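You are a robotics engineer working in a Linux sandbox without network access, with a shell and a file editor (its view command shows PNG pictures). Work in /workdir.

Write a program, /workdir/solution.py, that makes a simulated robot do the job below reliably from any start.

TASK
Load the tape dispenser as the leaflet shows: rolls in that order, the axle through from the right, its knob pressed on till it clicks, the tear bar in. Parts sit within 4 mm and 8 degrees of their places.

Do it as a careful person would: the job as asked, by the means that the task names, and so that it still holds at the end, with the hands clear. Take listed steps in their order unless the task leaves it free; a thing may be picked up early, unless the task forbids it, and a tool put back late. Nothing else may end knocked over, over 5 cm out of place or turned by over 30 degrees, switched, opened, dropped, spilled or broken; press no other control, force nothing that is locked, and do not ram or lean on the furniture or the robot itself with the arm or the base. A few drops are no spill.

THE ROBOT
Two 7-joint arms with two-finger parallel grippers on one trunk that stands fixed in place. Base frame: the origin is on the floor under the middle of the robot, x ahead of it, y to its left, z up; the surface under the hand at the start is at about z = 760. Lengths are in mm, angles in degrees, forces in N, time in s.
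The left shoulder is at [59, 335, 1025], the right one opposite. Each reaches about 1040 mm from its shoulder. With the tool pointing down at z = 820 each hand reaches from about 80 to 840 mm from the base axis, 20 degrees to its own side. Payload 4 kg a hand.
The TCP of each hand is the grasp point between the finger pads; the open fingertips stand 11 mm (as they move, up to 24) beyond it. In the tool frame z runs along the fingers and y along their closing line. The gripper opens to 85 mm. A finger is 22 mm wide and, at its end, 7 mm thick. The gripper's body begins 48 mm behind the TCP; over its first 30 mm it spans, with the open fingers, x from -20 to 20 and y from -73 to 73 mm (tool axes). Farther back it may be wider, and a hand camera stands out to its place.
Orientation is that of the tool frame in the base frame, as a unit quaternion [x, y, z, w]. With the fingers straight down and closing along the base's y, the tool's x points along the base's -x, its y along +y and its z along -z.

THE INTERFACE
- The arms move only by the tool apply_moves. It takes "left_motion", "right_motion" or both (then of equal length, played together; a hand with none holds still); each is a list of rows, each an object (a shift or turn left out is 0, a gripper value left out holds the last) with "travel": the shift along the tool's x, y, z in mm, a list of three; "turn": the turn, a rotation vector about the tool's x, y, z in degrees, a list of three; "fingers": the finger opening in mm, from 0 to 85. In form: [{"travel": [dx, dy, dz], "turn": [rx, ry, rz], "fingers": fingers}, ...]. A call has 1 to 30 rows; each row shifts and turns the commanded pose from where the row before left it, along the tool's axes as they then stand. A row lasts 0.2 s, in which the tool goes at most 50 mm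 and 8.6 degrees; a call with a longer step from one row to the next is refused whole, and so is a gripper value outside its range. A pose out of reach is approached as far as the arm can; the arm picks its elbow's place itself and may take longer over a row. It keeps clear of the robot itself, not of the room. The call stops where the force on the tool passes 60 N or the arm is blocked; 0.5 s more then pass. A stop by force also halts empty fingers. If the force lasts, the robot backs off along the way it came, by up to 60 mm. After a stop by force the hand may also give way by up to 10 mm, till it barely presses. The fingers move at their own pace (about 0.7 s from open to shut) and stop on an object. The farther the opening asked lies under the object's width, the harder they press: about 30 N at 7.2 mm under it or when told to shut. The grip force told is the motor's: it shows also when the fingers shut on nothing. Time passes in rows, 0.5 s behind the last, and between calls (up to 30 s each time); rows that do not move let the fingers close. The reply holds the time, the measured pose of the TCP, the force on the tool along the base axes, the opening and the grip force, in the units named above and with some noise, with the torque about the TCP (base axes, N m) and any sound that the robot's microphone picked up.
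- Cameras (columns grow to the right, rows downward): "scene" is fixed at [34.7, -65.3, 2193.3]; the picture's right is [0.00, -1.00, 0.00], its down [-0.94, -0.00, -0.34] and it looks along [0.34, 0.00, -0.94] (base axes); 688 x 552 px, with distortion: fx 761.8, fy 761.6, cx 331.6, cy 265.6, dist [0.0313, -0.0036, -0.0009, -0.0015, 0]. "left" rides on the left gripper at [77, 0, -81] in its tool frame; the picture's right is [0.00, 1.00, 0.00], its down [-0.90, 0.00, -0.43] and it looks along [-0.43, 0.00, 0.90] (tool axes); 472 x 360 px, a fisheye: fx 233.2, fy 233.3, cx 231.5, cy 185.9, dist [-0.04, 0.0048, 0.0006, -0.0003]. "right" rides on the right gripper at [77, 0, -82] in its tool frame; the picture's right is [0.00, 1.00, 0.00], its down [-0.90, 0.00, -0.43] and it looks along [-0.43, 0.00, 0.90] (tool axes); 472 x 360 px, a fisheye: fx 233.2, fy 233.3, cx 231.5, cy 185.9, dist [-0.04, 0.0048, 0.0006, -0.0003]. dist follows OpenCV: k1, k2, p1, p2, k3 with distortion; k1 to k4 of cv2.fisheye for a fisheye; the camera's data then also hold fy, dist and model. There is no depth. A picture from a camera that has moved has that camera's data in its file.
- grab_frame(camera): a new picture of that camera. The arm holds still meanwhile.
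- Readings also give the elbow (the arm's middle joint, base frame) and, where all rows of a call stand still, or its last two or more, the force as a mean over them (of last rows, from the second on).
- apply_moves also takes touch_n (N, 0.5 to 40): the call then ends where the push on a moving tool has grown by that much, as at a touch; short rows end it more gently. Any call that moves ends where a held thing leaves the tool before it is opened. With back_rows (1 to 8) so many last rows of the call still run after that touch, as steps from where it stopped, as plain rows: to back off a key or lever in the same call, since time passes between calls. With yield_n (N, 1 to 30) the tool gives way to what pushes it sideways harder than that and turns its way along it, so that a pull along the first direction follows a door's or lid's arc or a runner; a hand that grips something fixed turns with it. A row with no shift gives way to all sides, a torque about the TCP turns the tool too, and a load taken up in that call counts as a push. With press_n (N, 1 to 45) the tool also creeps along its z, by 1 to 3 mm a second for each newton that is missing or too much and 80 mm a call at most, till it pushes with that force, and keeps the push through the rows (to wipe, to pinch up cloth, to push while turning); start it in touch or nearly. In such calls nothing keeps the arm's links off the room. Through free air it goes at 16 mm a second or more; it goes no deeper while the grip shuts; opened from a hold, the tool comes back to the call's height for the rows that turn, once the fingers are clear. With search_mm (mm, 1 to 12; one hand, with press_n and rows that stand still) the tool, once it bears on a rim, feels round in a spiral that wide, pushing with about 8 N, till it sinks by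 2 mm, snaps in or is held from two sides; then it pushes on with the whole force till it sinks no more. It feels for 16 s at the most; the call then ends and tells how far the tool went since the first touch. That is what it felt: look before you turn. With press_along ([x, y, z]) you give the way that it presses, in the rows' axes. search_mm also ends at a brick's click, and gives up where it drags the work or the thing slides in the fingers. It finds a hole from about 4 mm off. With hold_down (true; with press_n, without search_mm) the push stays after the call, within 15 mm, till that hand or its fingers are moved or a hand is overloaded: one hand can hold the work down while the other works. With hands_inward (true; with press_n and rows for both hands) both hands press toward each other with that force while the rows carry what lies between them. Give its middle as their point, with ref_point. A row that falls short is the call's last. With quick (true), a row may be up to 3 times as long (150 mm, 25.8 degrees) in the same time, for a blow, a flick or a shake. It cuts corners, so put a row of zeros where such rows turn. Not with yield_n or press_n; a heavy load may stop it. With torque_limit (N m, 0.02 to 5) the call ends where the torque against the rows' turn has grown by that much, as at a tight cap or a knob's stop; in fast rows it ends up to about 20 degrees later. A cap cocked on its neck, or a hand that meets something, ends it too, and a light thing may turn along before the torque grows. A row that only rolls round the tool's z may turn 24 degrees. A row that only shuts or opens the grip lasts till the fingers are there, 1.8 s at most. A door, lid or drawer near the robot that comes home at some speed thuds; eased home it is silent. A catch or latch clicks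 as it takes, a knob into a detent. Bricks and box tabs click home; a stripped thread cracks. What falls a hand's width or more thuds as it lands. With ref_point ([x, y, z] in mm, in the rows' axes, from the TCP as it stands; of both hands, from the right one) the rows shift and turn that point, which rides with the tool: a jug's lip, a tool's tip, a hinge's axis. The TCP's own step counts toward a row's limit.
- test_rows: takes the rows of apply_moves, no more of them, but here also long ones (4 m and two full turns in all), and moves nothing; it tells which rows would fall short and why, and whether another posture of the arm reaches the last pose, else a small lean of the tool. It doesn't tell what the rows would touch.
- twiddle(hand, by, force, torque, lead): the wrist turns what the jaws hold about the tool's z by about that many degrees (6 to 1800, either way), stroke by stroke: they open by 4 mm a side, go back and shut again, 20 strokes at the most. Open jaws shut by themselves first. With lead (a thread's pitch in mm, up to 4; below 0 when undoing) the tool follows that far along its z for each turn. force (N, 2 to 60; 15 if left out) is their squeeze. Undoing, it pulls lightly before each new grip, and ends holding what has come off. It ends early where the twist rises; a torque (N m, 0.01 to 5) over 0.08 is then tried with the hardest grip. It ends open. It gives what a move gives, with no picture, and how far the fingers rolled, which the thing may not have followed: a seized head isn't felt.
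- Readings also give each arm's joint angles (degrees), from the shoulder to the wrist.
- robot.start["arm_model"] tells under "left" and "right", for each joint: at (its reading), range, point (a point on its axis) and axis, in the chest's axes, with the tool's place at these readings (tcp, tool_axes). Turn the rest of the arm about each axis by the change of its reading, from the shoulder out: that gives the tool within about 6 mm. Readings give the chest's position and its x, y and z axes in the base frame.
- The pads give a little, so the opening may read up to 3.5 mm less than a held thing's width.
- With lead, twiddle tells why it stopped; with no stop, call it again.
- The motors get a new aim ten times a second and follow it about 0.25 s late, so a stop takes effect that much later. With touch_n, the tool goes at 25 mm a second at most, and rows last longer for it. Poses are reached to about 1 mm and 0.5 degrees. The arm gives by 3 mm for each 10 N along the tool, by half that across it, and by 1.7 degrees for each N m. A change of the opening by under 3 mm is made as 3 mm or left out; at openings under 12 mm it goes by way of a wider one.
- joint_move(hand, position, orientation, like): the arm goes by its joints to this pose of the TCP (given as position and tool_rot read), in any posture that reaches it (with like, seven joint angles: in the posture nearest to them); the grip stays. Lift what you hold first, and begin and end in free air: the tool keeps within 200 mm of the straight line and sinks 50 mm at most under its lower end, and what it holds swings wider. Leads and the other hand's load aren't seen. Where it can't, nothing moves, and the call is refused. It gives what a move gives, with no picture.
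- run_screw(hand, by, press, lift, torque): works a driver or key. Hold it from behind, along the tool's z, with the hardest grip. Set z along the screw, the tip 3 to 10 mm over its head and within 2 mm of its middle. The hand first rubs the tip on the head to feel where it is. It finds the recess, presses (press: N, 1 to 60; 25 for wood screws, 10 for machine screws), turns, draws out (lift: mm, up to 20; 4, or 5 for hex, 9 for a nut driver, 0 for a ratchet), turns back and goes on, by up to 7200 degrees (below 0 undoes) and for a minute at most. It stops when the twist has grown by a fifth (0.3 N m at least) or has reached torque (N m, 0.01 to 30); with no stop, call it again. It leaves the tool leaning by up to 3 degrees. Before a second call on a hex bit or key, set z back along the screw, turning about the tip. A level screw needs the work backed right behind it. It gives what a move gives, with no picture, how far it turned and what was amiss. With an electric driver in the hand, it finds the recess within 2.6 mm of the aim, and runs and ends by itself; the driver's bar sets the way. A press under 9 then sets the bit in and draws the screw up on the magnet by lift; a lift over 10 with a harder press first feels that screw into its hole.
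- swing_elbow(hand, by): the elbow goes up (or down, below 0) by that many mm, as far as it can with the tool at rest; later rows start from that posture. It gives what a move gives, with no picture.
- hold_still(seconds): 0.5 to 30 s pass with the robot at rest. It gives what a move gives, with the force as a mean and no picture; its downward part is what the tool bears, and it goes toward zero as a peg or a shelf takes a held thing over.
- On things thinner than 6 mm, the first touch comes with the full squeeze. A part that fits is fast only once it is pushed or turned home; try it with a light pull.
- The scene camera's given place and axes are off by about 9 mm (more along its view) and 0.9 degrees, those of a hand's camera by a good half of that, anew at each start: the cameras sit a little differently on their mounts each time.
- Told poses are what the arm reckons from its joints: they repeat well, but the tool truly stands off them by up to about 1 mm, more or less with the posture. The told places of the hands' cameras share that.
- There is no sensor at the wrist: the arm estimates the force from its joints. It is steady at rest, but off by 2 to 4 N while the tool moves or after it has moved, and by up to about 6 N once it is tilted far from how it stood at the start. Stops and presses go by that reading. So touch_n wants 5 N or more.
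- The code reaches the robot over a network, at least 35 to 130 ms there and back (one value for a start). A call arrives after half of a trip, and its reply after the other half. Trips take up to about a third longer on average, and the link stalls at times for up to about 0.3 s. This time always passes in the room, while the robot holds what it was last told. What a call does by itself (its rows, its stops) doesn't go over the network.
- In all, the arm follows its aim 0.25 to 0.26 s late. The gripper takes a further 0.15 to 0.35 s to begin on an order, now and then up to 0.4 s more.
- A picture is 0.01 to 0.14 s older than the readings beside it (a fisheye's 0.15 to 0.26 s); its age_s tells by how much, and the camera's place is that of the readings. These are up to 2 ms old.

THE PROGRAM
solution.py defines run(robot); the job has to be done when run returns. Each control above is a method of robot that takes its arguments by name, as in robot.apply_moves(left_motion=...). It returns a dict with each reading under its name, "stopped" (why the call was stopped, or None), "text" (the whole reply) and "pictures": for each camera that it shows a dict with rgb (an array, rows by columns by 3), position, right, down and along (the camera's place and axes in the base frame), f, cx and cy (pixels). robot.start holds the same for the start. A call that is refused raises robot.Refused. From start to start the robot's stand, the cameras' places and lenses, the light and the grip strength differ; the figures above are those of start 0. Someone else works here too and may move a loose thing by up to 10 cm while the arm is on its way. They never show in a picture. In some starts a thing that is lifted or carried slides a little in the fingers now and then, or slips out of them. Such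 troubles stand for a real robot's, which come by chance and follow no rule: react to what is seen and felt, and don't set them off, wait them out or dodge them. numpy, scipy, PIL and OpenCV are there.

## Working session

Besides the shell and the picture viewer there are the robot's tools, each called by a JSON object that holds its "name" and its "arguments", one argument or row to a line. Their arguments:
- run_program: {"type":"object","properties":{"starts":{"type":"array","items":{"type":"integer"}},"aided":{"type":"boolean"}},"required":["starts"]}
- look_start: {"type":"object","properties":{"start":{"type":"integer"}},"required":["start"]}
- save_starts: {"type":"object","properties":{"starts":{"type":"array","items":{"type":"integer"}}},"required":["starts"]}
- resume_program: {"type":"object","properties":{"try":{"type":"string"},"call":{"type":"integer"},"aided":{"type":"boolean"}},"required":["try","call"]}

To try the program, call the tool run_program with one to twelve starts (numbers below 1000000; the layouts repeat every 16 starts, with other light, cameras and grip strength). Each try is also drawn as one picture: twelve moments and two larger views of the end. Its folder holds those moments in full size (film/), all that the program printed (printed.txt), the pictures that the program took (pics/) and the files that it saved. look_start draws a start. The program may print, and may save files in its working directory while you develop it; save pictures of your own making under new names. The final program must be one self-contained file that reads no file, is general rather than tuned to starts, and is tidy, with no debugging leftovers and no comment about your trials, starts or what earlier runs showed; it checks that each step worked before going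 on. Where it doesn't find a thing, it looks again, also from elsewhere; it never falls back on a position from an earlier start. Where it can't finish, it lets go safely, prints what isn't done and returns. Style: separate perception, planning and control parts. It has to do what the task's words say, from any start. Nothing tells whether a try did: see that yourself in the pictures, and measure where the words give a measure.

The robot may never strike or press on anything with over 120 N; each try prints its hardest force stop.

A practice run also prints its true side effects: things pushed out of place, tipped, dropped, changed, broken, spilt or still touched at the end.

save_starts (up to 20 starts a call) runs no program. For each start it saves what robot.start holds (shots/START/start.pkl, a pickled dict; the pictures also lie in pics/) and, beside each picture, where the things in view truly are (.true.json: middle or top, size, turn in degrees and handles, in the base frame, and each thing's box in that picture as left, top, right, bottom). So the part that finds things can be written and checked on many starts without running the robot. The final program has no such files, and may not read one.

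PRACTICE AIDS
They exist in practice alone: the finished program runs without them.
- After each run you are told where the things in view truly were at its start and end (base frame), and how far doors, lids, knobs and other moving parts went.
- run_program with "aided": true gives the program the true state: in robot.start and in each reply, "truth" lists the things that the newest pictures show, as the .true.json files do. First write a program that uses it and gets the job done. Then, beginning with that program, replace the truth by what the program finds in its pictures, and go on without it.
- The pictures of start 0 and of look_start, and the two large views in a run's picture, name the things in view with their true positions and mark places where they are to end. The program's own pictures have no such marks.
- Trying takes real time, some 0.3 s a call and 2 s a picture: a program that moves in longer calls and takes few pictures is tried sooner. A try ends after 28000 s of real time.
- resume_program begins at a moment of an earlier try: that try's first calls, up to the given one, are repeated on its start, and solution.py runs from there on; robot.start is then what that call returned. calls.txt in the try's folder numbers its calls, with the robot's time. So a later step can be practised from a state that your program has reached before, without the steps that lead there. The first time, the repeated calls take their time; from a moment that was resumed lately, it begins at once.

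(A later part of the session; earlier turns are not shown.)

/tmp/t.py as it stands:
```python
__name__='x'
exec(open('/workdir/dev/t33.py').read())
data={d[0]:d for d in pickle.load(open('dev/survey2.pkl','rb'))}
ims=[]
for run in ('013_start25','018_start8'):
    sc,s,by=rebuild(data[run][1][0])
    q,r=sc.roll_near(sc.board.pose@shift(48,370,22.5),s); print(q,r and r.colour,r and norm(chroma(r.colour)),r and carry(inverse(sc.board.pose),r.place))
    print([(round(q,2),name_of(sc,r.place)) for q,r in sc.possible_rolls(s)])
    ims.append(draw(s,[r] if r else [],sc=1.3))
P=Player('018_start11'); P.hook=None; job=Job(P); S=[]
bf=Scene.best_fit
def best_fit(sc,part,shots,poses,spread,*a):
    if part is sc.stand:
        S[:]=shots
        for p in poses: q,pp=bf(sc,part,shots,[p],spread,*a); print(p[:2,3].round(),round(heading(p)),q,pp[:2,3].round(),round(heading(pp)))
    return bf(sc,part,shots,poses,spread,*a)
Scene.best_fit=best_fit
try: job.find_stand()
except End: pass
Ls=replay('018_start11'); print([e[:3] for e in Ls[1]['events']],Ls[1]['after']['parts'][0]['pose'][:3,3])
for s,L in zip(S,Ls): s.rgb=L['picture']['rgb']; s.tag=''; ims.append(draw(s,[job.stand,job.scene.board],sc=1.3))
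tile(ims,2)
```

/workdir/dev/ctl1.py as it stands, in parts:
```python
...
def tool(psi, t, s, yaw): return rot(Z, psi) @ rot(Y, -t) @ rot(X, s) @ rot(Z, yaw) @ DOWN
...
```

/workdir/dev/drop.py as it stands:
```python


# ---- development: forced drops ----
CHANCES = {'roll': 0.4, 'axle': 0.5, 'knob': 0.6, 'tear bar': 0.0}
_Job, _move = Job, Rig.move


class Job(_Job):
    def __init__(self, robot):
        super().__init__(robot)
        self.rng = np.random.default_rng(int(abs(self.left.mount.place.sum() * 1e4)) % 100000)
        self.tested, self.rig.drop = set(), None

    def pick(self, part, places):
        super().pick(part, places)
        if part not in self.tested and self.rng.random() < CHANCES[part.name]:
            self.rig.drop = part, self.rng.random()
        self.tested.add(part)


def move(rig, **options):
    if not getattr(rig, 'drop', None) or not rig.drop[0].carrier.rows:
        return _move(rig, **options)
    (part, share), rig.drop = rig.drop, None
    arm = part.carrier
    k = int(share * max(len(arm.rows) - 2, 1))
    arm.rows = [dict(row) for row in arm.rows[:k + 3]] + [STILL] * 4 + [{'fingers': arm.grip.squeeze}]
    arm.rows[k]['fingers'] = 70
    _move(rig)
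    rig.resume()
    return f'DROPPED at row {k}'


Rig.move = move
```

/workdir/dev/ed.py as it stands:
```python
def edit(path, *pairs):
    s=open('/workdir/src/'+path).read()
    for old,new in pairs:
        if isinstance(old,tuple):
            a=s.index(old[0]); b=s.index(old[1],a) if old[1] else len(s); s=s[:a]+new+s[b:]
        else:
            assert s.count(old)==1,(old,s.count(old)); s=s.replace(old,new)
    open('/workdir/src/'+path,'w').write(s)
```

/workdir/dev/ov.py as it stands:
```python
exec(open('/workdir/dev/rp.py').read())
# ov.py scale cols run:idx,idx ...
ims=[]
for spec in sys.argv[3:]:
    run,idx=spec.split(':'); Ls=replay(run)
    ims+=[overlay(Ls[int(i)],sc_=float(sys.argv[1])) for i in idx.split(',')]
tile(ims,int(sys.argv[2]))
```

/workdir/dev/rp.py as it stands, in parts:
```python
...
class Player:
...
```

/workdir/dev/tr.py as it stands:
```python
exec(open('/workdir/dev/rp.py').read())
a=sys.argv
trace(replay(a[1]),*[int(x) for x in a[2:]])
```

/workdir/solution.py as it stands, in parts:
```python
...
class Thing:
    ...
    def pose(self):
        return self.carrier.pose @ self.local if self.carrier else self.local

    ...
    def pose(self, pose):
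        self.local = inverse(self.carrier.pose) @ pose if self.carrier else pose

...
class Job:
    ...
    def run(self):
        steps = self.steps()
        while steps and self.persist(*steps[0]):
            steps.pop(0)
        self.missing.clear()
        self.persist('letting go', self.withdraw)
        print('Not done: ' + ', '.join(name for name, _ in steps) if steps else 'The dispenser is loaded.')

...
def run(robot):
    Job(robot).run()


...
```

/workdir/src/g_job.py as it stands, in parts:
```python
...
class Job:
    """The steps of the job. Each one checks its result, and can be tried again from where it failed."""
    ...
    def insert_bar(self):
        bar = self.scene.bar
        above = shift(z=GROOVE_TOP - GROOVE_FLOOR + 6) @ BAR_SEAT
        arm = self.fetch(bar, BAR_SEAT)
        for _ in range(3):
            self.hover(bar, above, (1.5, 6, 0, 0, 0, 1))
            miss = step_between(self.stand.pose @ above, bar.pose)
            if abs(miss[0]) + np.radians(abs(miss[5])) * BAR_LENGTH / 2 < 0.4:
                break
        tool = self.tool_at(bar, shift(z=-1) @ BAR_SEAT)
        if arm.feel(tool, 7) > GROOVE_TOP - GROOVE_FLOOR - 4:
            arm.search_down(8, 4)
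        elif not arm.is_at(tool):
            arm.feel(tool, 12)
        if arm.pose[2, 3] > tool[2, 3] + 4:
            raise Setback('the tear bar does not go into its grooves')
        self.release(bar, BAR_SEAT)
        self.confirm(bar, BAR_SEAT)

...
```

View /workdir/runs/020_start11/film.png

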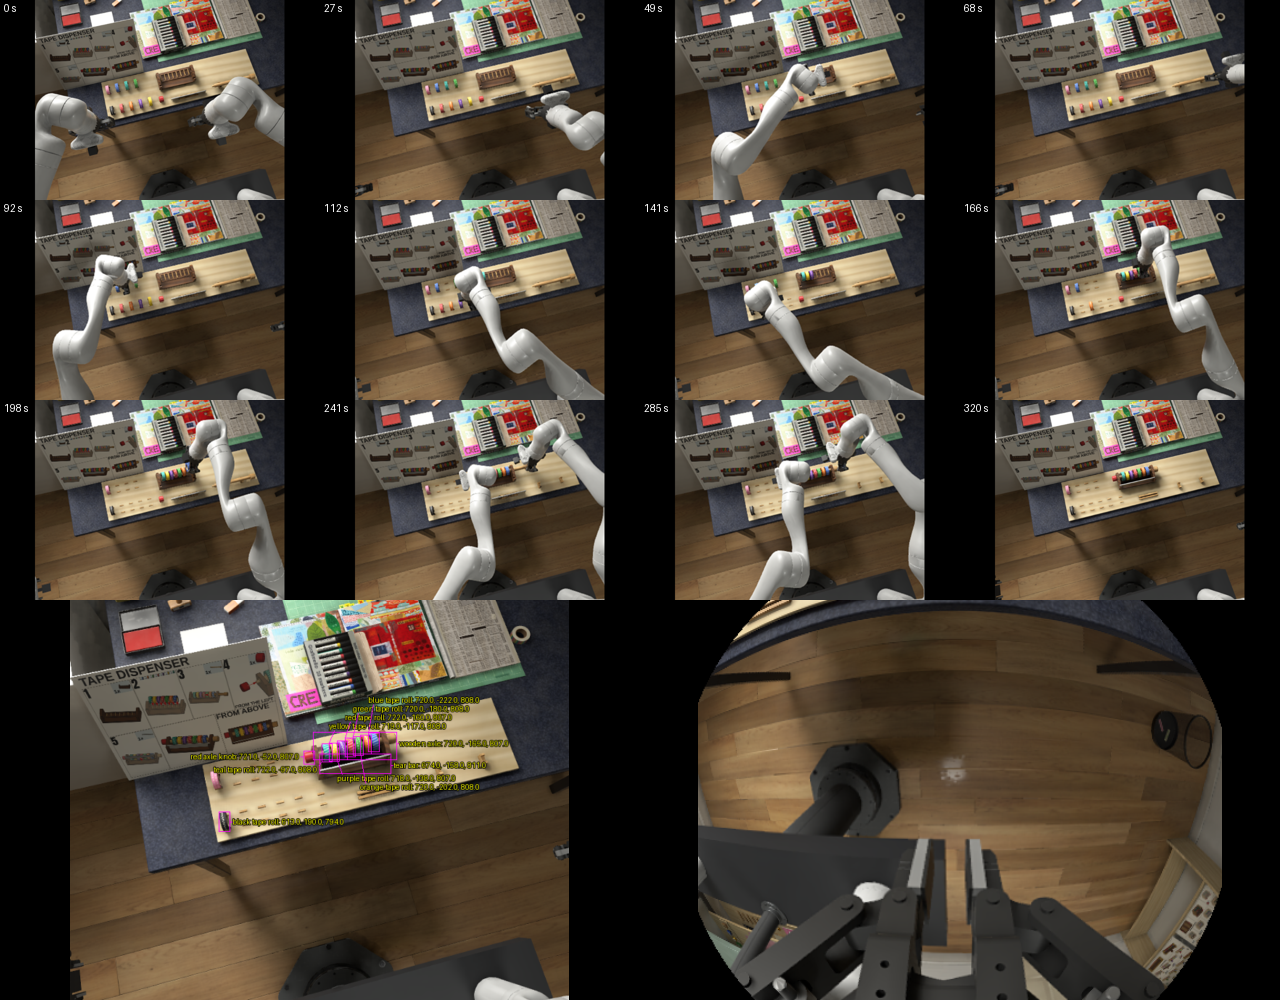

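```bash
cd /workdir && rm -rf dev/src_020 && cp -r src dev/src_020 && timeout 500 python3 dev/tr.py 020_start11 | tail -32
```

```text
22 #68 137s r astray<confirm<LR | stand 0.66 [1.0, -0.0, -0.0] | stand 0.66 [1.0, -0.0, -0.0] | roll1 0.71 [-1.3, 0.5, 0.1]
23 #70 141s r aim_at<pick<fetch<LR | roll6 0.72 [-0.2, -1.8, -2.6] | #72 8  r:d[0.4, 0.1, 0.3] F[0, 0, 1]
24 #75 149s r look_at_held<hover<LR | roll6 0.63 [2.3, -1.9, 0.4] | roll6 0.62 [-0.0, 2.4, -2.0, -0.3, -0.0, -0.9] | stand 0.62 [-0.3, -0.4, -0.1] | stand 0.62 [-0.3, -0.4, -0.1] | #77 8  r:d[-0.2, -0.1, -0.9] F[1, -2, 1]
25 #79 154s r astray<confirm<LR | stand 0.64 [-0.3, -0.4, 0.1] | stand 0.64 [-0.3, -0.4, 0.1] | roll6 0.65 [2.1, -1.1, 0.7]
26 #81 157s r aim_at<pick<fetch<LR | roll5 0.82 [1.8, 1.2, 0.8] | #83 8  r:d[0.5, -0.6, -0.1] F[-2, 0, 0]
27 #86 165s r look_at_held<hover<LR | roll5 0.67 [0.5, -0.6, 1.1] | roll5 0.68 [0.0, 0.9, -0.9, 0.6, 0.0, -0.7] | stand 0.56 [-0.2, 0.4, 0.0] | stand 0.56 [-0.2, 0.4, 0.0] | #88 8  r:d[0.5, -0.0, -0.1] F[0, -2, 0]
28 #90 170s r astray<confirm<LR | stand 0.55 [0.5, 0.1, -0.0] | stand 0.55 [0.5, 0.1, -0.0] | roll5 0.62 [1.2, 0.0, -0.0]
29 #92 173s r aim_at<pick<fetch<LR | roll3 0.75 [-0.3, 0.2, 0.5] | #94 8  r:d[0.1, -0.8, 0.5] F[-1, 2, 1]
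30 #97 181s r look_at_held<hover<LR | roll3 0.63 [1.6, -2.0, 0.2] | roll3 0.67 [-0.0, 2.2, -2.6, -0.9, 0.0, -2.1] | stand 0.57 [-0.6, -0.8, -0.0] | stand 0.57 [-0.6, -0.8, -0.0] | #99 8  r:d[0.1, 0.1, -0.3] F[2, 1, 0]
31 #101 186s r astray<confirm<LR | stand 0.55 [0.6, 0.7, -0.0] | stand 0.55 [0.6, 0.7, -0.0] | roll3 0.64 [1.3, -1.5, 0.7]
32 #103 190s r aim_at<pick<fetch<LR | roll4 0.75 [2.2, 0.1, -1.0] | #105 8  r:d[0.1, -0.7, -0.2] F[1, -1, 0]
33 #108 198s r look_at_held<hover<LR | roll4 0.69 [1.0, -0.5, 0.4] | roll4 0.66 [-0.0, 1.2, -0.6, -0.2, -0.0, -1.4] | stand 0.61 [-0.8, -0.0, -0.0] | stand 0.61 [-0.8, -0.0, -0.0] | #110 8  r:d[0.4, 0.0, -0.4] F[0, 0, 2]
34 #112 202s r astray<confirm<LR | stand 0.62 [0.7, -0.9, -0.1] | stand 0.62 [0.7, -0.9, -0.1] | roll4 0.62 [1.5, 0.3, 0.9]
35 #114 206s r view_stand<astray<check_rolls | stand 0.62 [-0.1, 0.4, 0.0] | stand 0.62 [-0.1, 0.4, 0.0] | roll2 0.70 [2.0, -1.5, 0.4] | roll8 0.67 [-0.1, 0.4, -1.2] | roll1 0.59 [-1.2, 0.1, -0.6] | roll6 0.66 [2.2, -0.3, -0.1] | roll5 0.68 [1.8, 0.5, 0.5] | roll3 0.72 [1.0, -0.9, -0.1] | roll4 0.64 [1.3, 1.0, -0.7]
36 #116 211s r aim_at<pick<fetch<thread_axle<insert_axle | axle 0.77 [0.2, 0.4, 0.4] | #118 8  r:d[-0.6, 0.7, -0.3] F[1, 0, 0]
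37 #121 219s r look_at_held<hover<thread_axle<insert_axle | axle 0.71 [-0.0, -0.9, 0.0, -1.9, 0.0, -0.3] | stand 0.73 [-0.6, -0.2, 0.2]
38 #124 227s l sight_axle<thread_axle<insert_axle | axle 0.58 [720, -479, 808] | #128 10  r:d[0.3, -64.5, -0.4] F[1, -1, -1] | #129 10  r:d[0.4, -2.4, -0.1] F[1, -4, 0]
39 #132 248s r astray<confirm<insert_axle | stand 0.79 [0.7, 0.5, 0.0] | axle 0.71 [-0.0]
40 #135 253s l aim_at<pick<fetch<press_knob | knob 0.74 [-0.2, 1.1, -1.0] | #137 8  l:d[-0.3, -0.8, -0.0] F[2, 0, 0]
41 #140 261s l look_at_held<hover<press_knob | stand 0.79 [-0.4, -0.2, 0.1]
42 #142 263s l look_at_held<press_knob | knob 0.48 [0.4] | knob 0.57 [-0.5, -1.1, 4.1]
43 #144 266s r aim_at<hold_head<press_knob | stand 0.78 [0.3, 0.9, 0.1] | axle 0.68 [0.0] | #146 8  r:d[-0.7, 0.1, 0.2] F[-1, 0, 1]
44 #149 273s l look_at_held<hover<press_knob | stand 0.75 [-0.0, -1.0, -0.2] | #152 20  snapl:d[3.3, -0.4, -0.5] F[-4, 20, 2] r:d[0.6, -0.2, 0.6] F[-2, -18, 1] | #153 1  l:d[-2.9, 1.1, 0.2] F[5, 0, -2] r:d[-0.8, 0.7, -0.1] F[1, -1, 0]
45 #156 285s l astray<confirm<press_knob | stand 0.86 [0.9, 0.9, 0.3] | knob 0.62 [1.2]
46 #159 291s r aim_at<pick<fetch<insert_bar | tear bar 0.74 [-0.3, -0.3, 0.2] | #161 8  r:d[-0.1, -0.1, -0.5] F[0, 0, 1]
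47 #164 298s r look_at_held<hover<insert_bar | tear bar 0.77 [0.4, 0.3, 0.1] | stand 0.66 [-0.6, -0.2, -0.5] | stand 0.66 [-0.6, -0.2, -0.5]
48 #166 299s r look_at_held<hover<insert_bar | tear bar 0.76 [0.1, 0.0, 0.1] | stand 0.69 [-0.2, 0.5, 0.0] | stand 0.69 [-0.2, 0.5, 0.0]
49 #168 301s r look_at_held<hover<insert_bar | tear bar 0.76 [0.0, 0.1, 0.0] | stand 0.67 [0.0, -0.1, -0.0] | stand 0.67 [0.0, -0.1, -0.0] | #169 7 stopped in row 6 (right hand): the force on the tool changed r:d[-0.1, 0.8, 10.9] F[2, 1, 0] | #170 12  r:d[1.0, -0.7, 4.4] F[0, 1, 6] | "the tear bar: the tear bar does not go into its grooves"
50 #172 306s r look_at_held<hover<insert_bar | tear bar 0.73 [-0.1, -0.7, -0.1] | stand 0.69 [-0.7, 0.0, -0.5] | stand 0.69 [-0.7, 0.0, -0.5]
51 #174 308s r look_at_held<hover<insert_bar | tear bar 0.73 [-0.0, 0.0, -0.1] | stand 0.66 [0.1, -0.2, -0.0] | stand 0.66 [0.2, -0.2, -0.0] | #175 7  r:d[0.4, -0.7, 3.6] F[0, -2, 6]
52 #177 312s r astray<confirm<insert_bar | stand 0.64 [0.3, 0.2, -0.0] | stand 0.50 [12.8, 0.5, 0.1] | tear bar 0.88 [0.3, 0.1, 0.1]
53 #179 316s r view_stand<astray<inspect | stand 0.56 [0.0, 0.3, 0.1] | stand 0.56 [0.0, 0.3, 0.1] | roll2 0.70 [2.1, -1.4, -0.3] | roll8 0.65 [-0.1, 0.2, -1.4] | roll1 0.58 [-1.7, -0.1, 0.5] | roll6 0.67 [2.4, -0.3, 0.2] | roll5 0.46 [1.5, 0.6, 0.8] | roll3 0.67 [1.0, -0.8, -0.2] | roll4 0.70 [1.3, 0.9, -0.2] | axle 0.65 [0.0] | knob 0.75 [0.0] | tear bar 0.68 [0.4, 1.9, -0.1] | "The dispenser is loaded."
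```

```bash
cd /workdir && cat dev/all.sh && timeout 560 dev/all.sh 020 >/dev/null 2>&1; for d in runs/020_start*; do echo $d; grep -h "insert_bar" $d/trace.txt | grep -o "#[0-9]* [0-9]* .*F\[.*\]" | grep -o "| #.*"; done
```

```text
#!/bin/sh
cd /workdir; ls -d runs/$1_start* | xargs -n1 basename | xargs -P2 -I{} sh -c 'python3 dev/tr.py {} > runs/{}/trace.txt 2>&1'
runs/020_start11
| #170 12  r:d[1.0, -0.7, 4.4] F[0, 1, 6]
runs/020_start29
runs/020_start30
runs/020_start32
runs/020_start33
runs/020_start36
runs/020_start38
runs/020_start39
```

```bash
cd /workdir && for d in runs/020_start*; do echo $d; grep -h "hover<insert_bar" $d/trace.txt | tail -1 | sed 's/.*stand[^|]*|//'; done; grep -h "hover<insert_bar" runs/01[89]_start*/trace.txt | grep "#.*#" | sed 's/.*stand[^|]*|//'
```

```text
runs/020_start11
 #175 7  r:d[0.4, -0.7, 3.6] F[0, -2, 6]
runs/020_start29
 #178 7  r:d[0.8, -0.2, 0.4] F[2, 2, 2]
runs/020_start30
 #167 7  r:d[0.1, 0.2, 0.3] F[0, 0, 0]
runs/020_start32
 #168 7  l:d[-0.1, 0.6, 2.1] F[-1, 1, 4]
runs/020_start33
 #170 7  l:d[0.2, -0.3, 1.2] F[-2, -1, 3]
runs/020_start36
 #173 7  r:d[0.2, -0.0, 1.5] F[0, -2, 1]
runs/020_start38
 #168 7  l:d[0.5, -0.2, 0.7] F[2, 1, 1]
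runs/020_start39
 #181 7  l:d[0.0, -0.0, 1.2] F[2, -2, 3]
 #222 7  r:d[0.3, 0.1, 1.4] F[2, -1, 2]
66 #217 394s r look_at_held<hover<insert_bar | tear bar 0.31 [0.5, 0.2, 0.2] | "the tear bar: the tear bar is not seen in the fingers" | #219 6  r:d[-1.1, 0.8, 0.6] F[-3, -1, 3]
69 #229 409s r look_at_held<hover<insert_bar | tear bar 0.31 [0.5, -0.3, 0.2] | "the tear bar: the tear bar is not seen in the fingers" | #231 6  r:d[-0.9, -0.4, -0.2] F[-2, -1, 1]
73 #243 425s r look_at_held<hover<insert_bar | tear bar 0.33 [0.4, -0.6, 0.2] | "the tear bar: the tear bar is not seen in the fingers" | #245 6  r:d[-1.0, 0.8, 0.1] F[-3, 2, 2] | "Not done: the tear bar, the final check"
 #173 7  r:d[0.4, 0.5, 0.9] F[-1, 0, 4]
 #197 7  r:d[0.6, 0.3, 1.0] F[0, 1, 3]
 #167 7  r:d[0.0, 0.6, 0.3] F[1, 1, -1]
 #189 7  r:d[0.1, -0.7, 0.6] F[1, -1, 2]
 #171 7  r:d[0.3, -0.4, 1.2] F[0, 1, 2]
 #168 7 stopped in row 5 (left hand): the force on the tool changed  l:d[0.6, -0.2, 17.9] F[0, -1, 0] | #169 8 stopped in row 2 (left hand): it sank and bears again, or is l:d[0.1, 1.6, -12.0] F[0, -1, 0] | "the tear bar: the tear bar does not go into its grooves"
 #174 7 stopped in row 6 (left hand): the force on the tool changed  l:d[1.0, 0.1, 7.3] F[0, -2, -1] | #175 8  l:d[-7.2, 6.0, -9.9] F[-6, -10, 10]
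```

```bash
cd /workdir && grep -n "calibrate\|find_stand" runs/020_start11/trace.txt | cut -c1-330; sed -n 160,182p runs/020_start11/calls.txt | cut -c1-220; timeout 300 python3 dev/ov.py 1.3 3 020_start11:46,49,50,51,52,53
```

```text
1:0 #3 10s l find_stand | #4 right  
2:1 #6 21s r find_stand | board 0.74 [672, -179, 772] | stand 0.43 [696, -159, 772]
3:2 #9 28s r view_board<find_stand | stand 0.73 [704, -159, 772]
4:3 #11 33s r calibrate<find_stand | 
5:4 #13 37s r calibrate<find_stand | 
6:5 #16 45s l calibrate<find_stand | 
7:6 #18 50s l calibrate<find_stand | 
160 291.8 s apply_moves
161 294.1 s apply_moves
162 295.4 s apply_moves
163 297.7 s apply_moves
164 297.7 s grab_frame
165 299.4 s apply_moves
166 299.5 s grab_frame
167 301.2 s apply_moves
168 301.2 s grab_frame
169 303.4 s apply_moves
170 304.6 s apply_moves
171 305.8 s apply_moves
172 305.9 s grab_frame
173 307.6 s apply_moves
174 307.7 s grab_frame
175 309.9 s apply_moves
176 312.2 s apply_moves
177 312.2 s grab_frame
178 315.6 s apply_moves
179 315.6 s grab_frame
180 320.1 s apply_moves
```

View /workdir/view/a.png

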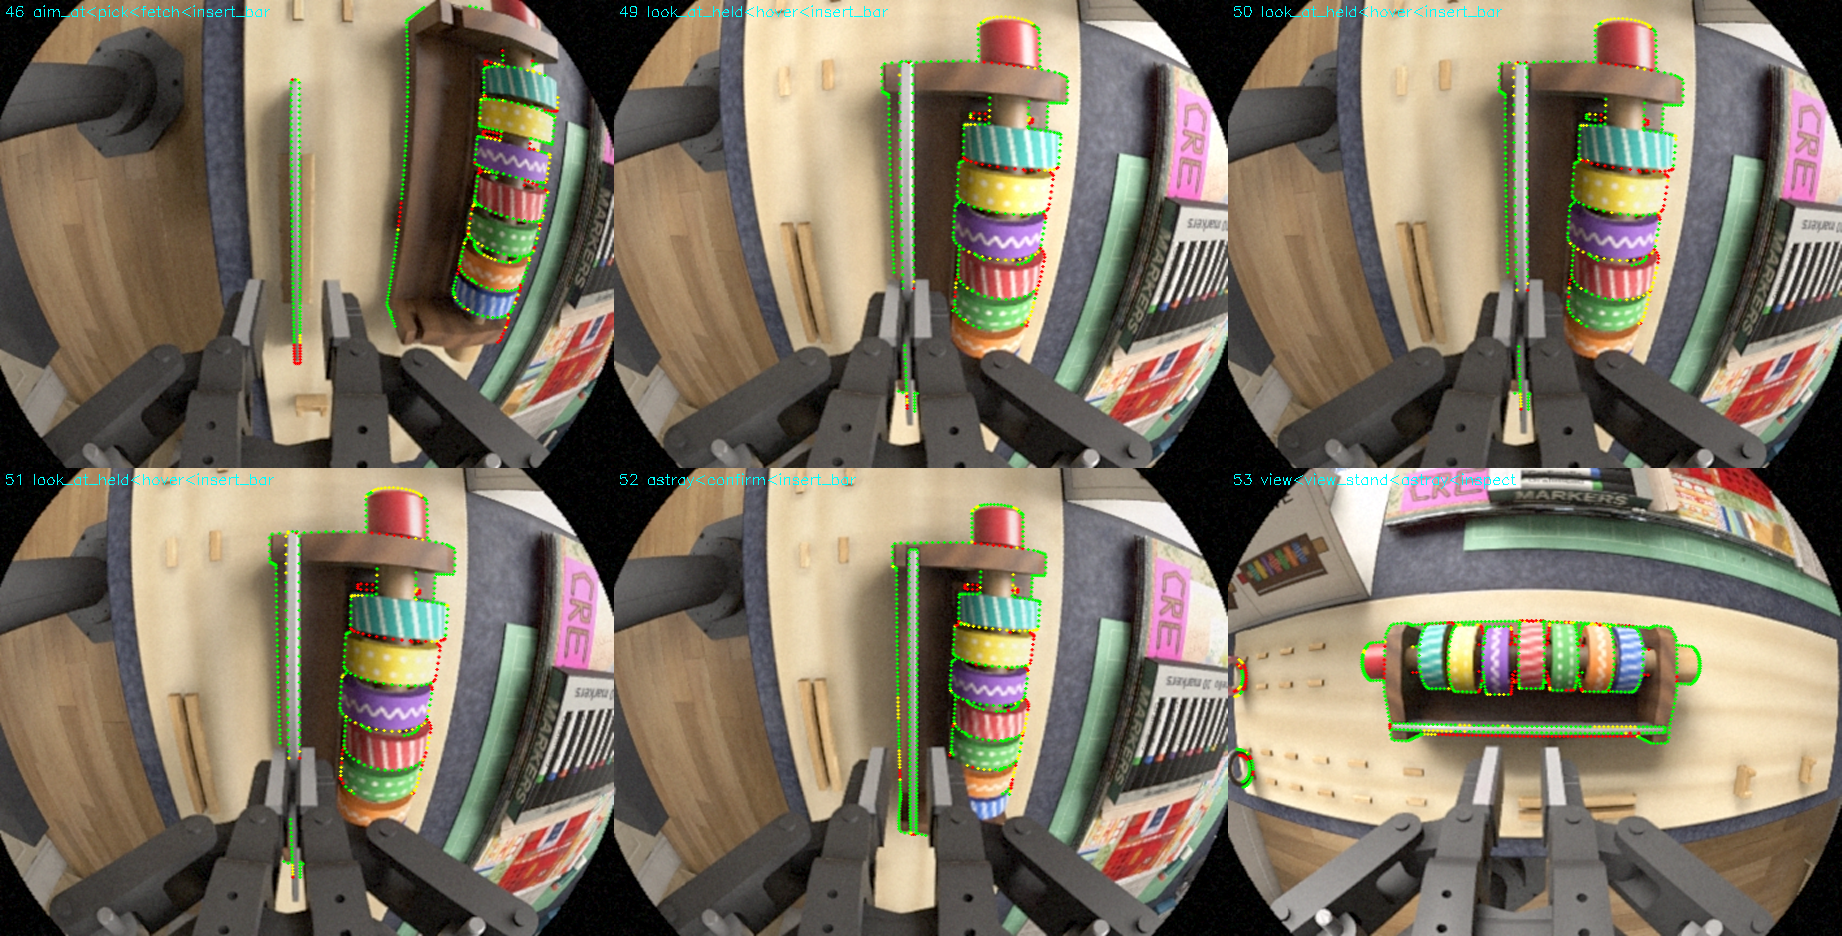

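```bash
cd /workdir && python3 - <<'E'
exec(open('/workdir/dev/ed.py').read())
edit('g_job.py',("""        if arm.pose[2, 3] > tool[2, 3] + 4:
""","""        if arm.pose[2, 3] > tool[2, 3] + 8:
"""))
E
cat > dev/only.py <<'E'


# ---- development: only some steps ----
KEEP = ('finding the stand', 'reading the order of the rolls', 'the tear bar', 'the spare rolls')
CHANCES['tear bar'] = 1.0
_steps = Job.steps
Job.steps = lambda job: [step for step in _steps(job) if step[0] in KEEP]
E
./build.sh && cat dev/drop.py dev/only.py dev/tail.py >> solution.py; cat dev/rp.py | head -60
```

```text
1896 solution.py
"""exec me. replay(run, current=False) -> looks (list of dict) ; each look has shot, stack, events, state"""
exec(open('/workdir/dev/t.py').read())
import copy,io,contextlib
class End(BaseException): pass
class Player:
    class Refused(Exception): pass
    def __init__(s,run):
        s.start,s.calls=pickle.load(open(f'/workdir/runs/{run}/rec.pkl','rb')); s.i=0; s.t=0
    def __getattr__(s,name):
        def call(**a):
            if s.i>=len(s.calls) or s.calls[s.i][0]!=name: raise End
            r=s.calls[s.i][2]; s.i+=1
            if isinstance(r,str): raise s.Refused(r)
            s.t=r.get('t',s.t)
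            if s.hook: s.hook(name,s.calls[s.i-1][1],r)
            return r
        return call
def label(job,p):
    if p.name!='roll': return p.name
    return 'roll%d'%job.scene.rolls.index(p) if p in job.scene.rolls else 'cand'
def replay(run,current=False,cache=True):
    cf=f'/workdir/runs/{run}/looks.pkl'
    if cache and not current and os.path.exists(cf): return pickle.load(open(cf,'rb'))
    G=dict(__name__='x')
    src=''.join(open(f).read() for f in sorted(glob.glob('/workdir/src/[a-z]_*.py'))) if current else open(f'/workdir/runs/{run}/solution.py').read()
    exec(compile(src,run,'exec'),G)
    P=Player(run); P.hook=None; job=G['Job'](P); looks=[]
    def state():
        sc=job.scene
        return dict(board=sc.board.pose,parts=[dict(name=p.name,label=label(job,p),pose=p.pose.copy(),local=p.local.copy(),carrier=getattr(p.carrier,'hand',getattr(p.carrier,'name',None)),colour=getattr(p,'colour',None)) for p in sc.parts()],mounts={h:a.mount.pose.copy() for h,a in job.rig.arms.items()})
    def close():
        if looks and 'after' not in looks[-1]: looks[-1]['after']=state()
    def hook(name,a,r):
        close()
        if name!='grab_frame' and looks:
            opts={k:v for k,v in a.items() if 'motion' not in k and k not in('ref_point','position','orientation','like')}
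            if opts or r.get('stopped') or r.get('heard'):
                looks[-1]['events'].append(('call',P.i,r['t'],opts,(r.get('stopped') or '')[:60],r.get('heard'),{h:(np.array(r[h+'_position']),np.array(r[h+'_wrist_force']),r[h+'_width'],job.rig.arms[h].aim[:3,3].copy()) for h in SIDES if h+'_motion' in a}))
    P.hook=hook
    look0=G['Arm'].look
    def look(arm):
        s=look0(arm); st=[]; f=sys._getframe(1)
        while f and f.f_code.co_name!='persist': st.append(f.f_code.co_name); f=f.f_back
        looks.append(dict(i=len(looks),call=P.i,t=P.t,hand=arm.hand,stack='<'.join(st),picture=P.calls[P.i-1][2]['pictures'][arm.hand],tool=arm.pose,opening=arm.reading('width'),before=state(),events=[]))
        return s
    G['Arm'].look=look
    bf=G['Scene'].best_fit
    def best_fit(sc,part,shots,poses,spread,*a,**k):
        q,pose=bf(sc,part,shots,poses,spread,*a,**k)
        looks[-1]['events'].append(('fit',label(job,part),q,pose,step_between(poses[0],pose) if pose is not None and len(poses)==1 else None,getattr(part,'colour',None))); return q,pose
    G['Scene'].best_fit=best_fit
    G['print']=lambda *a:looks[-1]['events'].append(('say',' '.join(map(str,a))))
    try: job.run()
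    except End: looks[-1]['events'].append(('say','-- replay ended'))
    close()
    if not current: pickle.dump(looks,open(cf,'wb'))
    return looks
def trace(looks,lo=0,hi=999,cands=False):
    for L in looks[lo:hi]:
        out=[]
```

{"name": "run_program", "arguments": {
  "starts": [0,1,2,3,4,5]
}}

```text
start 0: the program ran to its end; ended at 247 s after 112 calls; force stops 0; side effects: none; picture: runs/021_start0/film.png
truly, at the start (base frame, mm): teal tape roll middle [623.0, 144.0, 794.0], turned 0.0 degrees; yellow tape roll middle [513.0, 48.0, 794.0], turned 0.0 degrees; purple tape roll middle [513.0, 96.0, 794.0], turned 0.0 degrees; red tape roll middle [513.0, 192.0, 794.0], turned 0.0 degrees; green tape roll middle [623.0, 96.0, 794.0], turned 0.0 degrees; orange tape roll middle [513.0, 144.0, 794.0], turned 0.0 degrees; blue tape roll middle [623.0, 192.0, 794.0], turned 0.0 degrees; wooden axle middle [513.0, -390.0, 796.0], turned 0.0 degrees; tear bar middle [500.0, -150.0, 783.0], turned -90.0 degrees; red axle knob middle [514.0, -10.0, 785.0], turned 180.0 degrees; black tape roll middle [513.0, 240.0, 794.0], turned 0.0 degrees; pink tape roll middle [623.0, 240.0, 794.0], turned 0.0 degrees; tape project board middle [575.0, -130.0, 776.0], turned -90.0 degrees; tape stand middle [607.0, -110.0, 799.0], turned -90.0 degrees; tape dispenser leaflet middle [782.0, 250.0, 893.0], turned -90.0 degrees; green marker middle [775.0, -140.0, 789.0], turned -179.0 degrees
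truly, at the end (base frame, mm): teal tape roll middle [623.0, 144.0, 794.0], turned 0.0 degrees; yellow tape roll middle [513.0, 48.0, 794.0], turned 0.0 degrees; purple tape roll middle [513.0, 96.0, 794.0], turned 0.0 degrees; red tape roll middle [513.0, 192.0, 794.0], turned 0.0 degrees; green tape roll middle [623.0, 96.0, 794.0], turned 0.0 degrees; orange tape roll middle [513.0, 144.0, 794.0], turned 0.0 degrees; blue tape roll middle [623.0, 192.0, 794.0], turned 0.0 degrees; wooden axle middle [513.0, -390.0, 796.0], turned 0.0 degrees; tear bar middle [544.0, -108.0, 773.0], turned -91.0 degrees; red axle knob middle [514.0, -10.0, 785.0], turned 180.0 degrees; black tape roll middle [513.0, 240.0, 794.0], turned 0.0 degrees; pink tape roll middle [623.0, 240.0, 794.0], turned 0.0 degrees
the tear bar: DROPPED at row 4
the tear bar: there is no room to grip the tear bar
the tear bar: there is no room to grip the tear bar
the tear bar: there is no room to grip the tear bar
the tear bar: there is no room to grip the tear bar
the tear bar: there is no room to grip the tear bar
the tear bar: there is no room to grip the tear bar
the tear bar: there is no room to grip the tear bar
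the tear bar: there is no room to grip the tear bar
the tear bar: there is no room to grip the tear bar
Not done: the tear bar, the spare rolls

start 1: the program ran to its end; ended at 140 s after 61 calls; force stops 0; side effects: none; picture: runs/021_start1/film.png
truly, at the start (base frame, mm): teal tape roll middle [574.0, 194.0, 794.0], turned 0.0 degrees; yellow tape roll middle [463.0, 98.0, 794.0], turned 0.0 degrees; purple tape roll middle [464.0, 146.0, 794.0], turned 0.0 degrees; red tape roll middle [464.0, 242.0, 794.0], turned 0.0 degrees; green tape roll middle [574.0, 146.0, 794.0], turned 0.0 degrees; orange tape roll middle [464.0, 194.0, 794.0], turned 0.0 degrees; blue tape roll middle [574.0, 242.0, 794.0], turned 0.0 degrees; wooden axle middle [463.0, -340.0, 796.0], turned 0.0 degrees; tear bar middle [450.0, -100.0, 783.0], turned -90.0 degrees; red axle knob middle [464.0, 40.0, 785.0], turned 180.0 degrees; black tape roll middle [464.0, 290.0, 794.0], turned 0.0 degrees; pink tape roll middle [574.0, 290.0, 794.0], turned 0.0 degrees; tape dispenser leaflet middle [732.0, 300.0, 893.0], turned -90.0 degrees; tape stand middle [557.0, -60.0, 799.0], turned -90.0 degrees; tape project board middle [525.0, -80.0, 776.0], turned -90.0 degrees; green marker middle [725.0, -90.0, 789.0], turned -179.0 degrees
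truly, at the end (base frame, mm): teal tape roll middle [574.0, 194.0, 794.0], turned 0.0 degrees; yellow tape roll middle [463.0, 98.0, 794.0], turned 0.0 degrees; purple tape roll middle [464.0, 146.0, 794.0], turned 0.0 degrees; red tape roll middle [464.0, 242.0, 794.0], turned 0.0 degrees; green tape roll middle [574.0, 146.0, 794.0], turned 0.0 degrees; orange tape roll middle [464.0, 194.0, 794.0], turned 0.0 degrees; blue tape roll middle [574.0, 242.0, 794.0], turned 0.0 degrees; wooden axle middle [463.0, -340.0, 796.0], turned 0.0 degrees; tear bar middle [524.0, -59.0, 811.0], turned -90.0 degrees; red axle knob middle [464.0, 40.0, 785.0], turned 180.0 degrees; pink tape roll middle [574.0, 290.0, 794.0], turned 0.0 degrees
the tear bar: DROPPED at row 1
The dispenser is loaded.

start 2: the program ran to its end; ended at 1156 s after 306 calls; force stops 0; side effects: none; picture: runs/021_start2/film.png
truly, at the start (base frame, mm): teal tape roll middle [723.0, 44.0, 794.0], turned 0.0 degrees; yellow tape roll middle [613.0, -52.0, 794.0], turned 0.0 degrees; purple tape roll middle [613.0, -4.0, 794.0], turned 0.0 degrees; red tape roll middle [613.0, 92.0, 794.0], turned 0.0 degrees; green tape roll middle [723.0, -4.0, 794.0], turned 0.0 degrees; orange tape roll middle [613.0, 44.0, 794.0], turned 0.0 degrees; blue tape roll middle [723.0, 92.0, 794.0], turned 0.0 degrees; wooden axle middle [613.0, -491.0, 796.0], turned 0.0 degrees; tear bar middle [600.0, -250.0, 783.0], turned -90.0 degrees; red axle knob middle [614.0, -110.0, 785.0], turned 180.0 degrees; black tape roll middle [614.0, 140.0, 794.0], turned 0.0 degrees; pink tape roll middle [724.0, 140.0, 794.0], turned 0.0 degrees; tape project board middle [675.0, -230.0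, 776.0], turned -90.0 degrees; tape stand middle [707.0, -210.0, 799.0], turned -90.0 degrees; tape dispenser leaflet middle [882.0, 150.0, 893.0], turned -90.0 degrees
truly, at the end (base frame, mm): teal tape roll middle [723.0, 44.0, 794.0], turned 0.0 degrees; yellow tape roll middle [613.0, -52.0, 794.0], turned 0.0 degrees; purple tape roll middle [613.0, -4.0, 794.0], turned 0.0 degrees; red tape roll middle [613.0, 92.0, 794.0], turned 0.0 degrees; green tape roll middle [723.0, -4.0, 794.0], turned 0.0 degrees; orange tape roll middle [613.0, 44.0, 794.0], turned 0.0 degrees; blue tape roll middle [723.0, 92.0, 794.0], turned 0.0 degrees; wooden axle middle [613.0, -491.0, 796.0], turned 0.0 degrees; tear bar middle [675.0, -211.0, 811.0], turned -90.0 degrees; red axle knob middle [614.0, -110.0, 785.0], turned 180.0 degrees
the tear bar: DROPPED at row 4
the tear bar: the tear bar is not where it was
the tear bar: the tear bar is not where it was
the tear bar: the tear bar is not found
the tear bar: the tear bar is not where it was
the tear bar: the tear bar is not found
the tear bar: the tear bar is not found
the tear bar: the tear bar is not where it was
the tear bar: the tear bar is not found
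the tear bar: the tear bar is not where it was
Not done: the tear bar, the spare rolls

start 3: the program ran to its end; ended at 1192 s after 328 calls; force stops 0; side effects: none; picture: runs/021_start3/film.png
truly, at the start (base frame, mm): teal tape roll middle [623.0, 94.0, 794.0], turned 0.0 degrees; yellow tape roll middle [513.0, -2.0, 794.0], turned 0.0 degrees; purple tape roll middle [513.0, 46.0, 794.0], turned 0.0 degrees; red tape roll middle [514.0, 142.0, 794.0], turned 0.0 degrees; green tape roll middle [623.0, 46.0, 794.0], turned 0.0 degrees; orange tape roll middle [513.0, 94.0, 794.0], turned 0.0 degrees; blue tape roll middle [624.0, 142.0, 794.0], turned 0.0 degrees; wooden axle middle [513.0, -441.0, 796.0], turned 0.0 degrees; tear bar middle [500.0, -200.0, 783.0], turned -90.0 degrees; red axle knob middle [514.0, -60.0, 785.0], turned 180.0 degrees; black tape roll middle [514.0, 190.0, 794.0], turned 0.0 degrees; pink tape roll middle [624.0, 190.0, 794.0], turned 0.0 degrees; tape project board middle [575.0, -180.0, 776.0], turned -90.0 degrees; tape stand middle [607.0, -160.0, 799.0], turned -90.0 degrees; tape dispenser leaflet middle [782.0, 200.0, 893.0], turned -90.0 degrees
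truly, at the end (base frame, mm): teal tape roll middle [623.0, 94.0, 794.0], turned 0.0 degrees; yellow tape roll middle [513.0, -2.0, 794.0], turned 0.0 degrees; purple tape roll middle [513.0, 46.0, 794.0], turned 0.0 degrees; red tape roll middle [514.0, 142.0, 794.0], turned 0.0 degrees; green tape roll middle [623.0, 46.0, 794.0], turned 0.0 degrees; orange tape roll middle [513.0, 94.0, 794.0], turned 0.0 degrees; blue tape roll middle [624.0, 142.0, 794.0], turned 0.0 degrees; wooden axle middle [513.0, -441.0, 796.0], turned 0.0 degrees; tear bar middle [574.0, -160.0, 821.0], turned -89.0 degrees; red axle knob middle [514.0, -60.0, 785.0], turned 180.0 degrees; black tape roll middle [514.0, 190.0, 794.0], turned 0.0 degrees; tape project board middle [575.0, -180.0, 776.0], turned -90.0 degrees
the tear bar: DROPPED at row 5
the tear bar: the tear bar is not found
the tear bar: the tear bar is not found
the tear bar: the tear bar is not found
the tear bar: the tear bar is not found
the tear bar: the tear bar is not found
the tear bar: the tear bar is not found
the tear bar: the tear bar is not found
the tear bar: the tear bar is not found
the tear bar: the tear bar is not found
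Not done: the tear bar, the spare rolls

start 4: the program ran to its end; ended at 347 s after 165 calls; force stops 0; side effects: none; picture: runs/021_start4/film.png
truly, at the start (base frame, mm): teal tape roll middle [724.0, 194.0, 794.0], turned 0.0 degrees; yellow tape roll middle [613.0, 98.0, 794.0], turned 0.0 degrees; purple tape roll middle [614.0, 146.0, 794.0], turned 0.0 degrees; red tape roll middle [614.0, 242.0, 794.0], turned 0.0 degrees; green tape roll middle [724.0, 146.0, 794.0], turned 0.0 degrees; orange tape roll middle [614.0, 194.0, 794.0], turned 0.0 degrees; blue tape roll middle [724.0, 242.0, 794.0], turned 0.0 degrees; wooden axle middle [613.0, -341.0, 796.0], turned 0.0 degrees; tear bar middle [600.0, -100.0, 783.0], turned -90.0 degrees; red axle knob middle [614.0, 40.0, 785.0], turned 180.0 degrees; tape project board middle [675.0, -80.0, 776.0], turned -90.0 degrees; tape stand middle [707.0, -60.0, 799.0], turned -90.0 degrees; black tape roll middle [614.0, 290.0, 794.0], turned 0.0 degrees; pink tape roll middle [724.0, 290.0, 794.0], turned 0.0 degrees; green marker middle [875.0, -90.0, 789.0], turned -179.0 degrees; blue marker middle [893.0, -89.0, 790.0], turned 0.0 degrees
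truly, at the end (base frame, mm): teal tape roll middle [724.0, 194.0, 794.0], turned 0.0 degrees; yellow tape roll middle [613.0, 98.0, 794.0], turned 0.0 degrees; purple tape roll middle [614.0, 146.0, 794.0], turned 0.0 degrees; red tape roll middle [614.0, 242.0, 794.0], turned 0.0 degrees; green tape roll middle [724.0, 146.0, 794.0], turned 0.0 degrees; orange tape roll middle [614.0, 194.0, 794.0], turned 0.0 degrees; blue tape roll middle [724.0, 242.0, 794.0], turned 0.0 degrees; wooden axle middle [613.0, -341.0, 796.0], turned 0.0 degrees; tear bar middle [647.0, -66.0, 773.0], turned -90.0 degrees; red axle knob middle [614.0, 40.0, 785.0], turned 180.0 degrees; black tape roll middle [614.0, 290.0, 794.0], turned 0.0 degrees
the tear bar: DROPPED at row 4
the tear bar: there is no room to grip the tear bar
the tear bar: there is no room to grip the tear bar
the tear bar: there is no room to grip the tear bar
the tear bar: there is no room to grip the tear bar
the tear bar: there is no room to grip the tear bar
the tear bar: the fingers have missed the tear bar
the tear bar: there is no room to grip the tear bar
the tear bar: there is no room to grip the tear bar
the tear bar: there is no room to grip the tear bar
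Not done: the tear bar, the spare rolls

start 5: the program ran to its end; ended at 2098 s after 577 calls; force stops 0; side effects: none; picture: runs/021_start5/film.png
truly, at the start (base frame, mm): teal tape roll middle [723.0, 94.0, 794.0], turned 0.0 degrees; yellow tape roll middle [613.0, -2.0, 794.0], turned 0.0 degrees; purple tape roll middle [613.0, 46.0, 794.0], turned 0.0 degrees; red tape roll middle [614.0, 142.0, 794.0], turned 0.0 degrees; green tape roll middle [723.0, 46.0, 794.0], turned 0.0 degrees; orange tape roll middle [613.0, 94.0, 794.0], turned 0.0 degrees; blue tape roll middle [724.0, 142.0, 794.0], turned 0.0 degrees; wooden axle middle [613.0, -441.0, 796.0], turned 0.0 degrees; tear bar middle [600.0, -200.0, 783.0], turned -90.0 degrees; red axle knob middle [614.0, -60.0, 785.0], turned 180.0 degrees; black tape roll middle [614.0, 190.0, 794.0], turned 0.0 degrees; pink tape roll middle [724.0, 190.0, 794.0], turned 0.0 degrees; tape project board middle [675.0, -180.0, 776.0], turned -90.0 degrees; tape stand middle [707.0, -160.0, 799.0], turned -90.0 degrees; tape dispenser leaflet middle [882.0, 200.0, 893.0], turned -90.0 degrees
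truly, at the end (base frame, mm): teal tape roll middle [723.0, 94.0, 794.0], turned 0.0 degrees; yellow tape roll middle [613.0, -2.0, 794.0], turned 0.0 degrees; purple tape roll middle [613.0, 46.0, 794.0], turned 0.0 degrees; red tape roll middle [613.0, 142.0, 794.0], turned 0.0 degrees; green tape roll middle [723.0, 46.0, 794.0], turned 0.0 degrees; orange tape roll middle [613.0, 94.0, 794.0], turned 0.0 degrees; blue tape roll middle [723.0, 142.0, 794.0], turned 0.0 degrees; wooden axle middle [613.0, -441.0, 796.0], turned 0.0 degrees; tear bar middle [674.0, -159.0, 811.0], turned -90.0 degrees; red axle knob middle [614.0, -60.0, 785.0], turned 180.0 degrees; black tape roll middle [613.0, 190.0, 794.0], turned 0.0 degrees
the tear bar: DROPPED at row 2
the spare rolls: the roll is not found
the spare rolls: the roll is not found
the spare rolls: the roll is not found
the spare rolls: the roll is not found
the spare rolls: the roll is not found
the spare rolls: the roll is not found
the spare rolls: the roll is not found
the spare rolls: the roll is not found
the spare rolls: the roll is not found
the spare rolls: the roll is not found
Not done: the spare rolls
```

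```bash
cd /workdir; grep -H "left the tool\|slipped" runs/*/printed.txt | cut -c1-120; ls -d runs/*_start* | wc -l; (timeout 400 python3 - <<'E'
exec(open('/workdir/dev/rp.py').read())
P=Player('021_start5'); 
G=dict(__name__='x'); exec(open('/workdir/runs/021_start5/solution.py').read(),G)
P.calls=P.calls[:62]; P.hook=None; job=G['Job'](P)
try: job.run()
except End: pass
for r in job.scene.rolls: print(r.home[:3,3].round(), r.colour.round(2), r in job.order, r.pose is None)
E
)
```

```text
runs/011_start8/printed.txt:   ! 120.9 right stopped in row 9 (right hand): the held thing left the tool; the commanded 
runs/013_start24/printed.txt:roll 5: stopped in row 5 (right hand): the held thing left the tool; the commanded pose is 
runs/019_start30/printed.txt:the axle: stopped in row 4 (right hand): the held thing left the tool; the commanded pose i
runs/019_start32/printed.txt:roll 7: stopped in row 6 (right hand): the held thing left the tool; the commanded pose is 
runs/019_start35/printed.txt:the tear bar: stopped in row 4 (right hand): the held thing left the tool; the commanded po
runs/019_start36/printed.txt:roll 3: stopped in row 5 (left hand): the held thing left the tool; the commanded pose is n
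runs/019_start39/printed.txt:roll 4: stopped in row 11 (left hand): the held thing left the tool; the commanded pose is 
runs/020_start39/printed.txt:roll 5: stopped in row 6 (left hand): the held thing left the tool; the commanded pose is n
88
the tear bar: DROPPED at row 2
[613. 190. 794.] [-1.26 -1.18 -0.94] False False
[614.  94. 794.] [ 0.2  -0.3  -0.91] True False
[614.  -3. 794.] [ 0.2   0.15 -0.91] True False
[723.  46. 794.] [-1.16 -0.43 -0.92] True False
[613.  46. 794.] [-0.45 -0.81  0.26] True False
[723. 142. 794.] [-1.05 -0.64  0.1 ] True False
[723.  94. 794.] [-0.98 -0.    0.17] True False
[614. 142. 794.] [ 0.04 -0.77 -0.54] True False
[724. 190. 794.] [-0.13 -0.49 -0.12] False True
```

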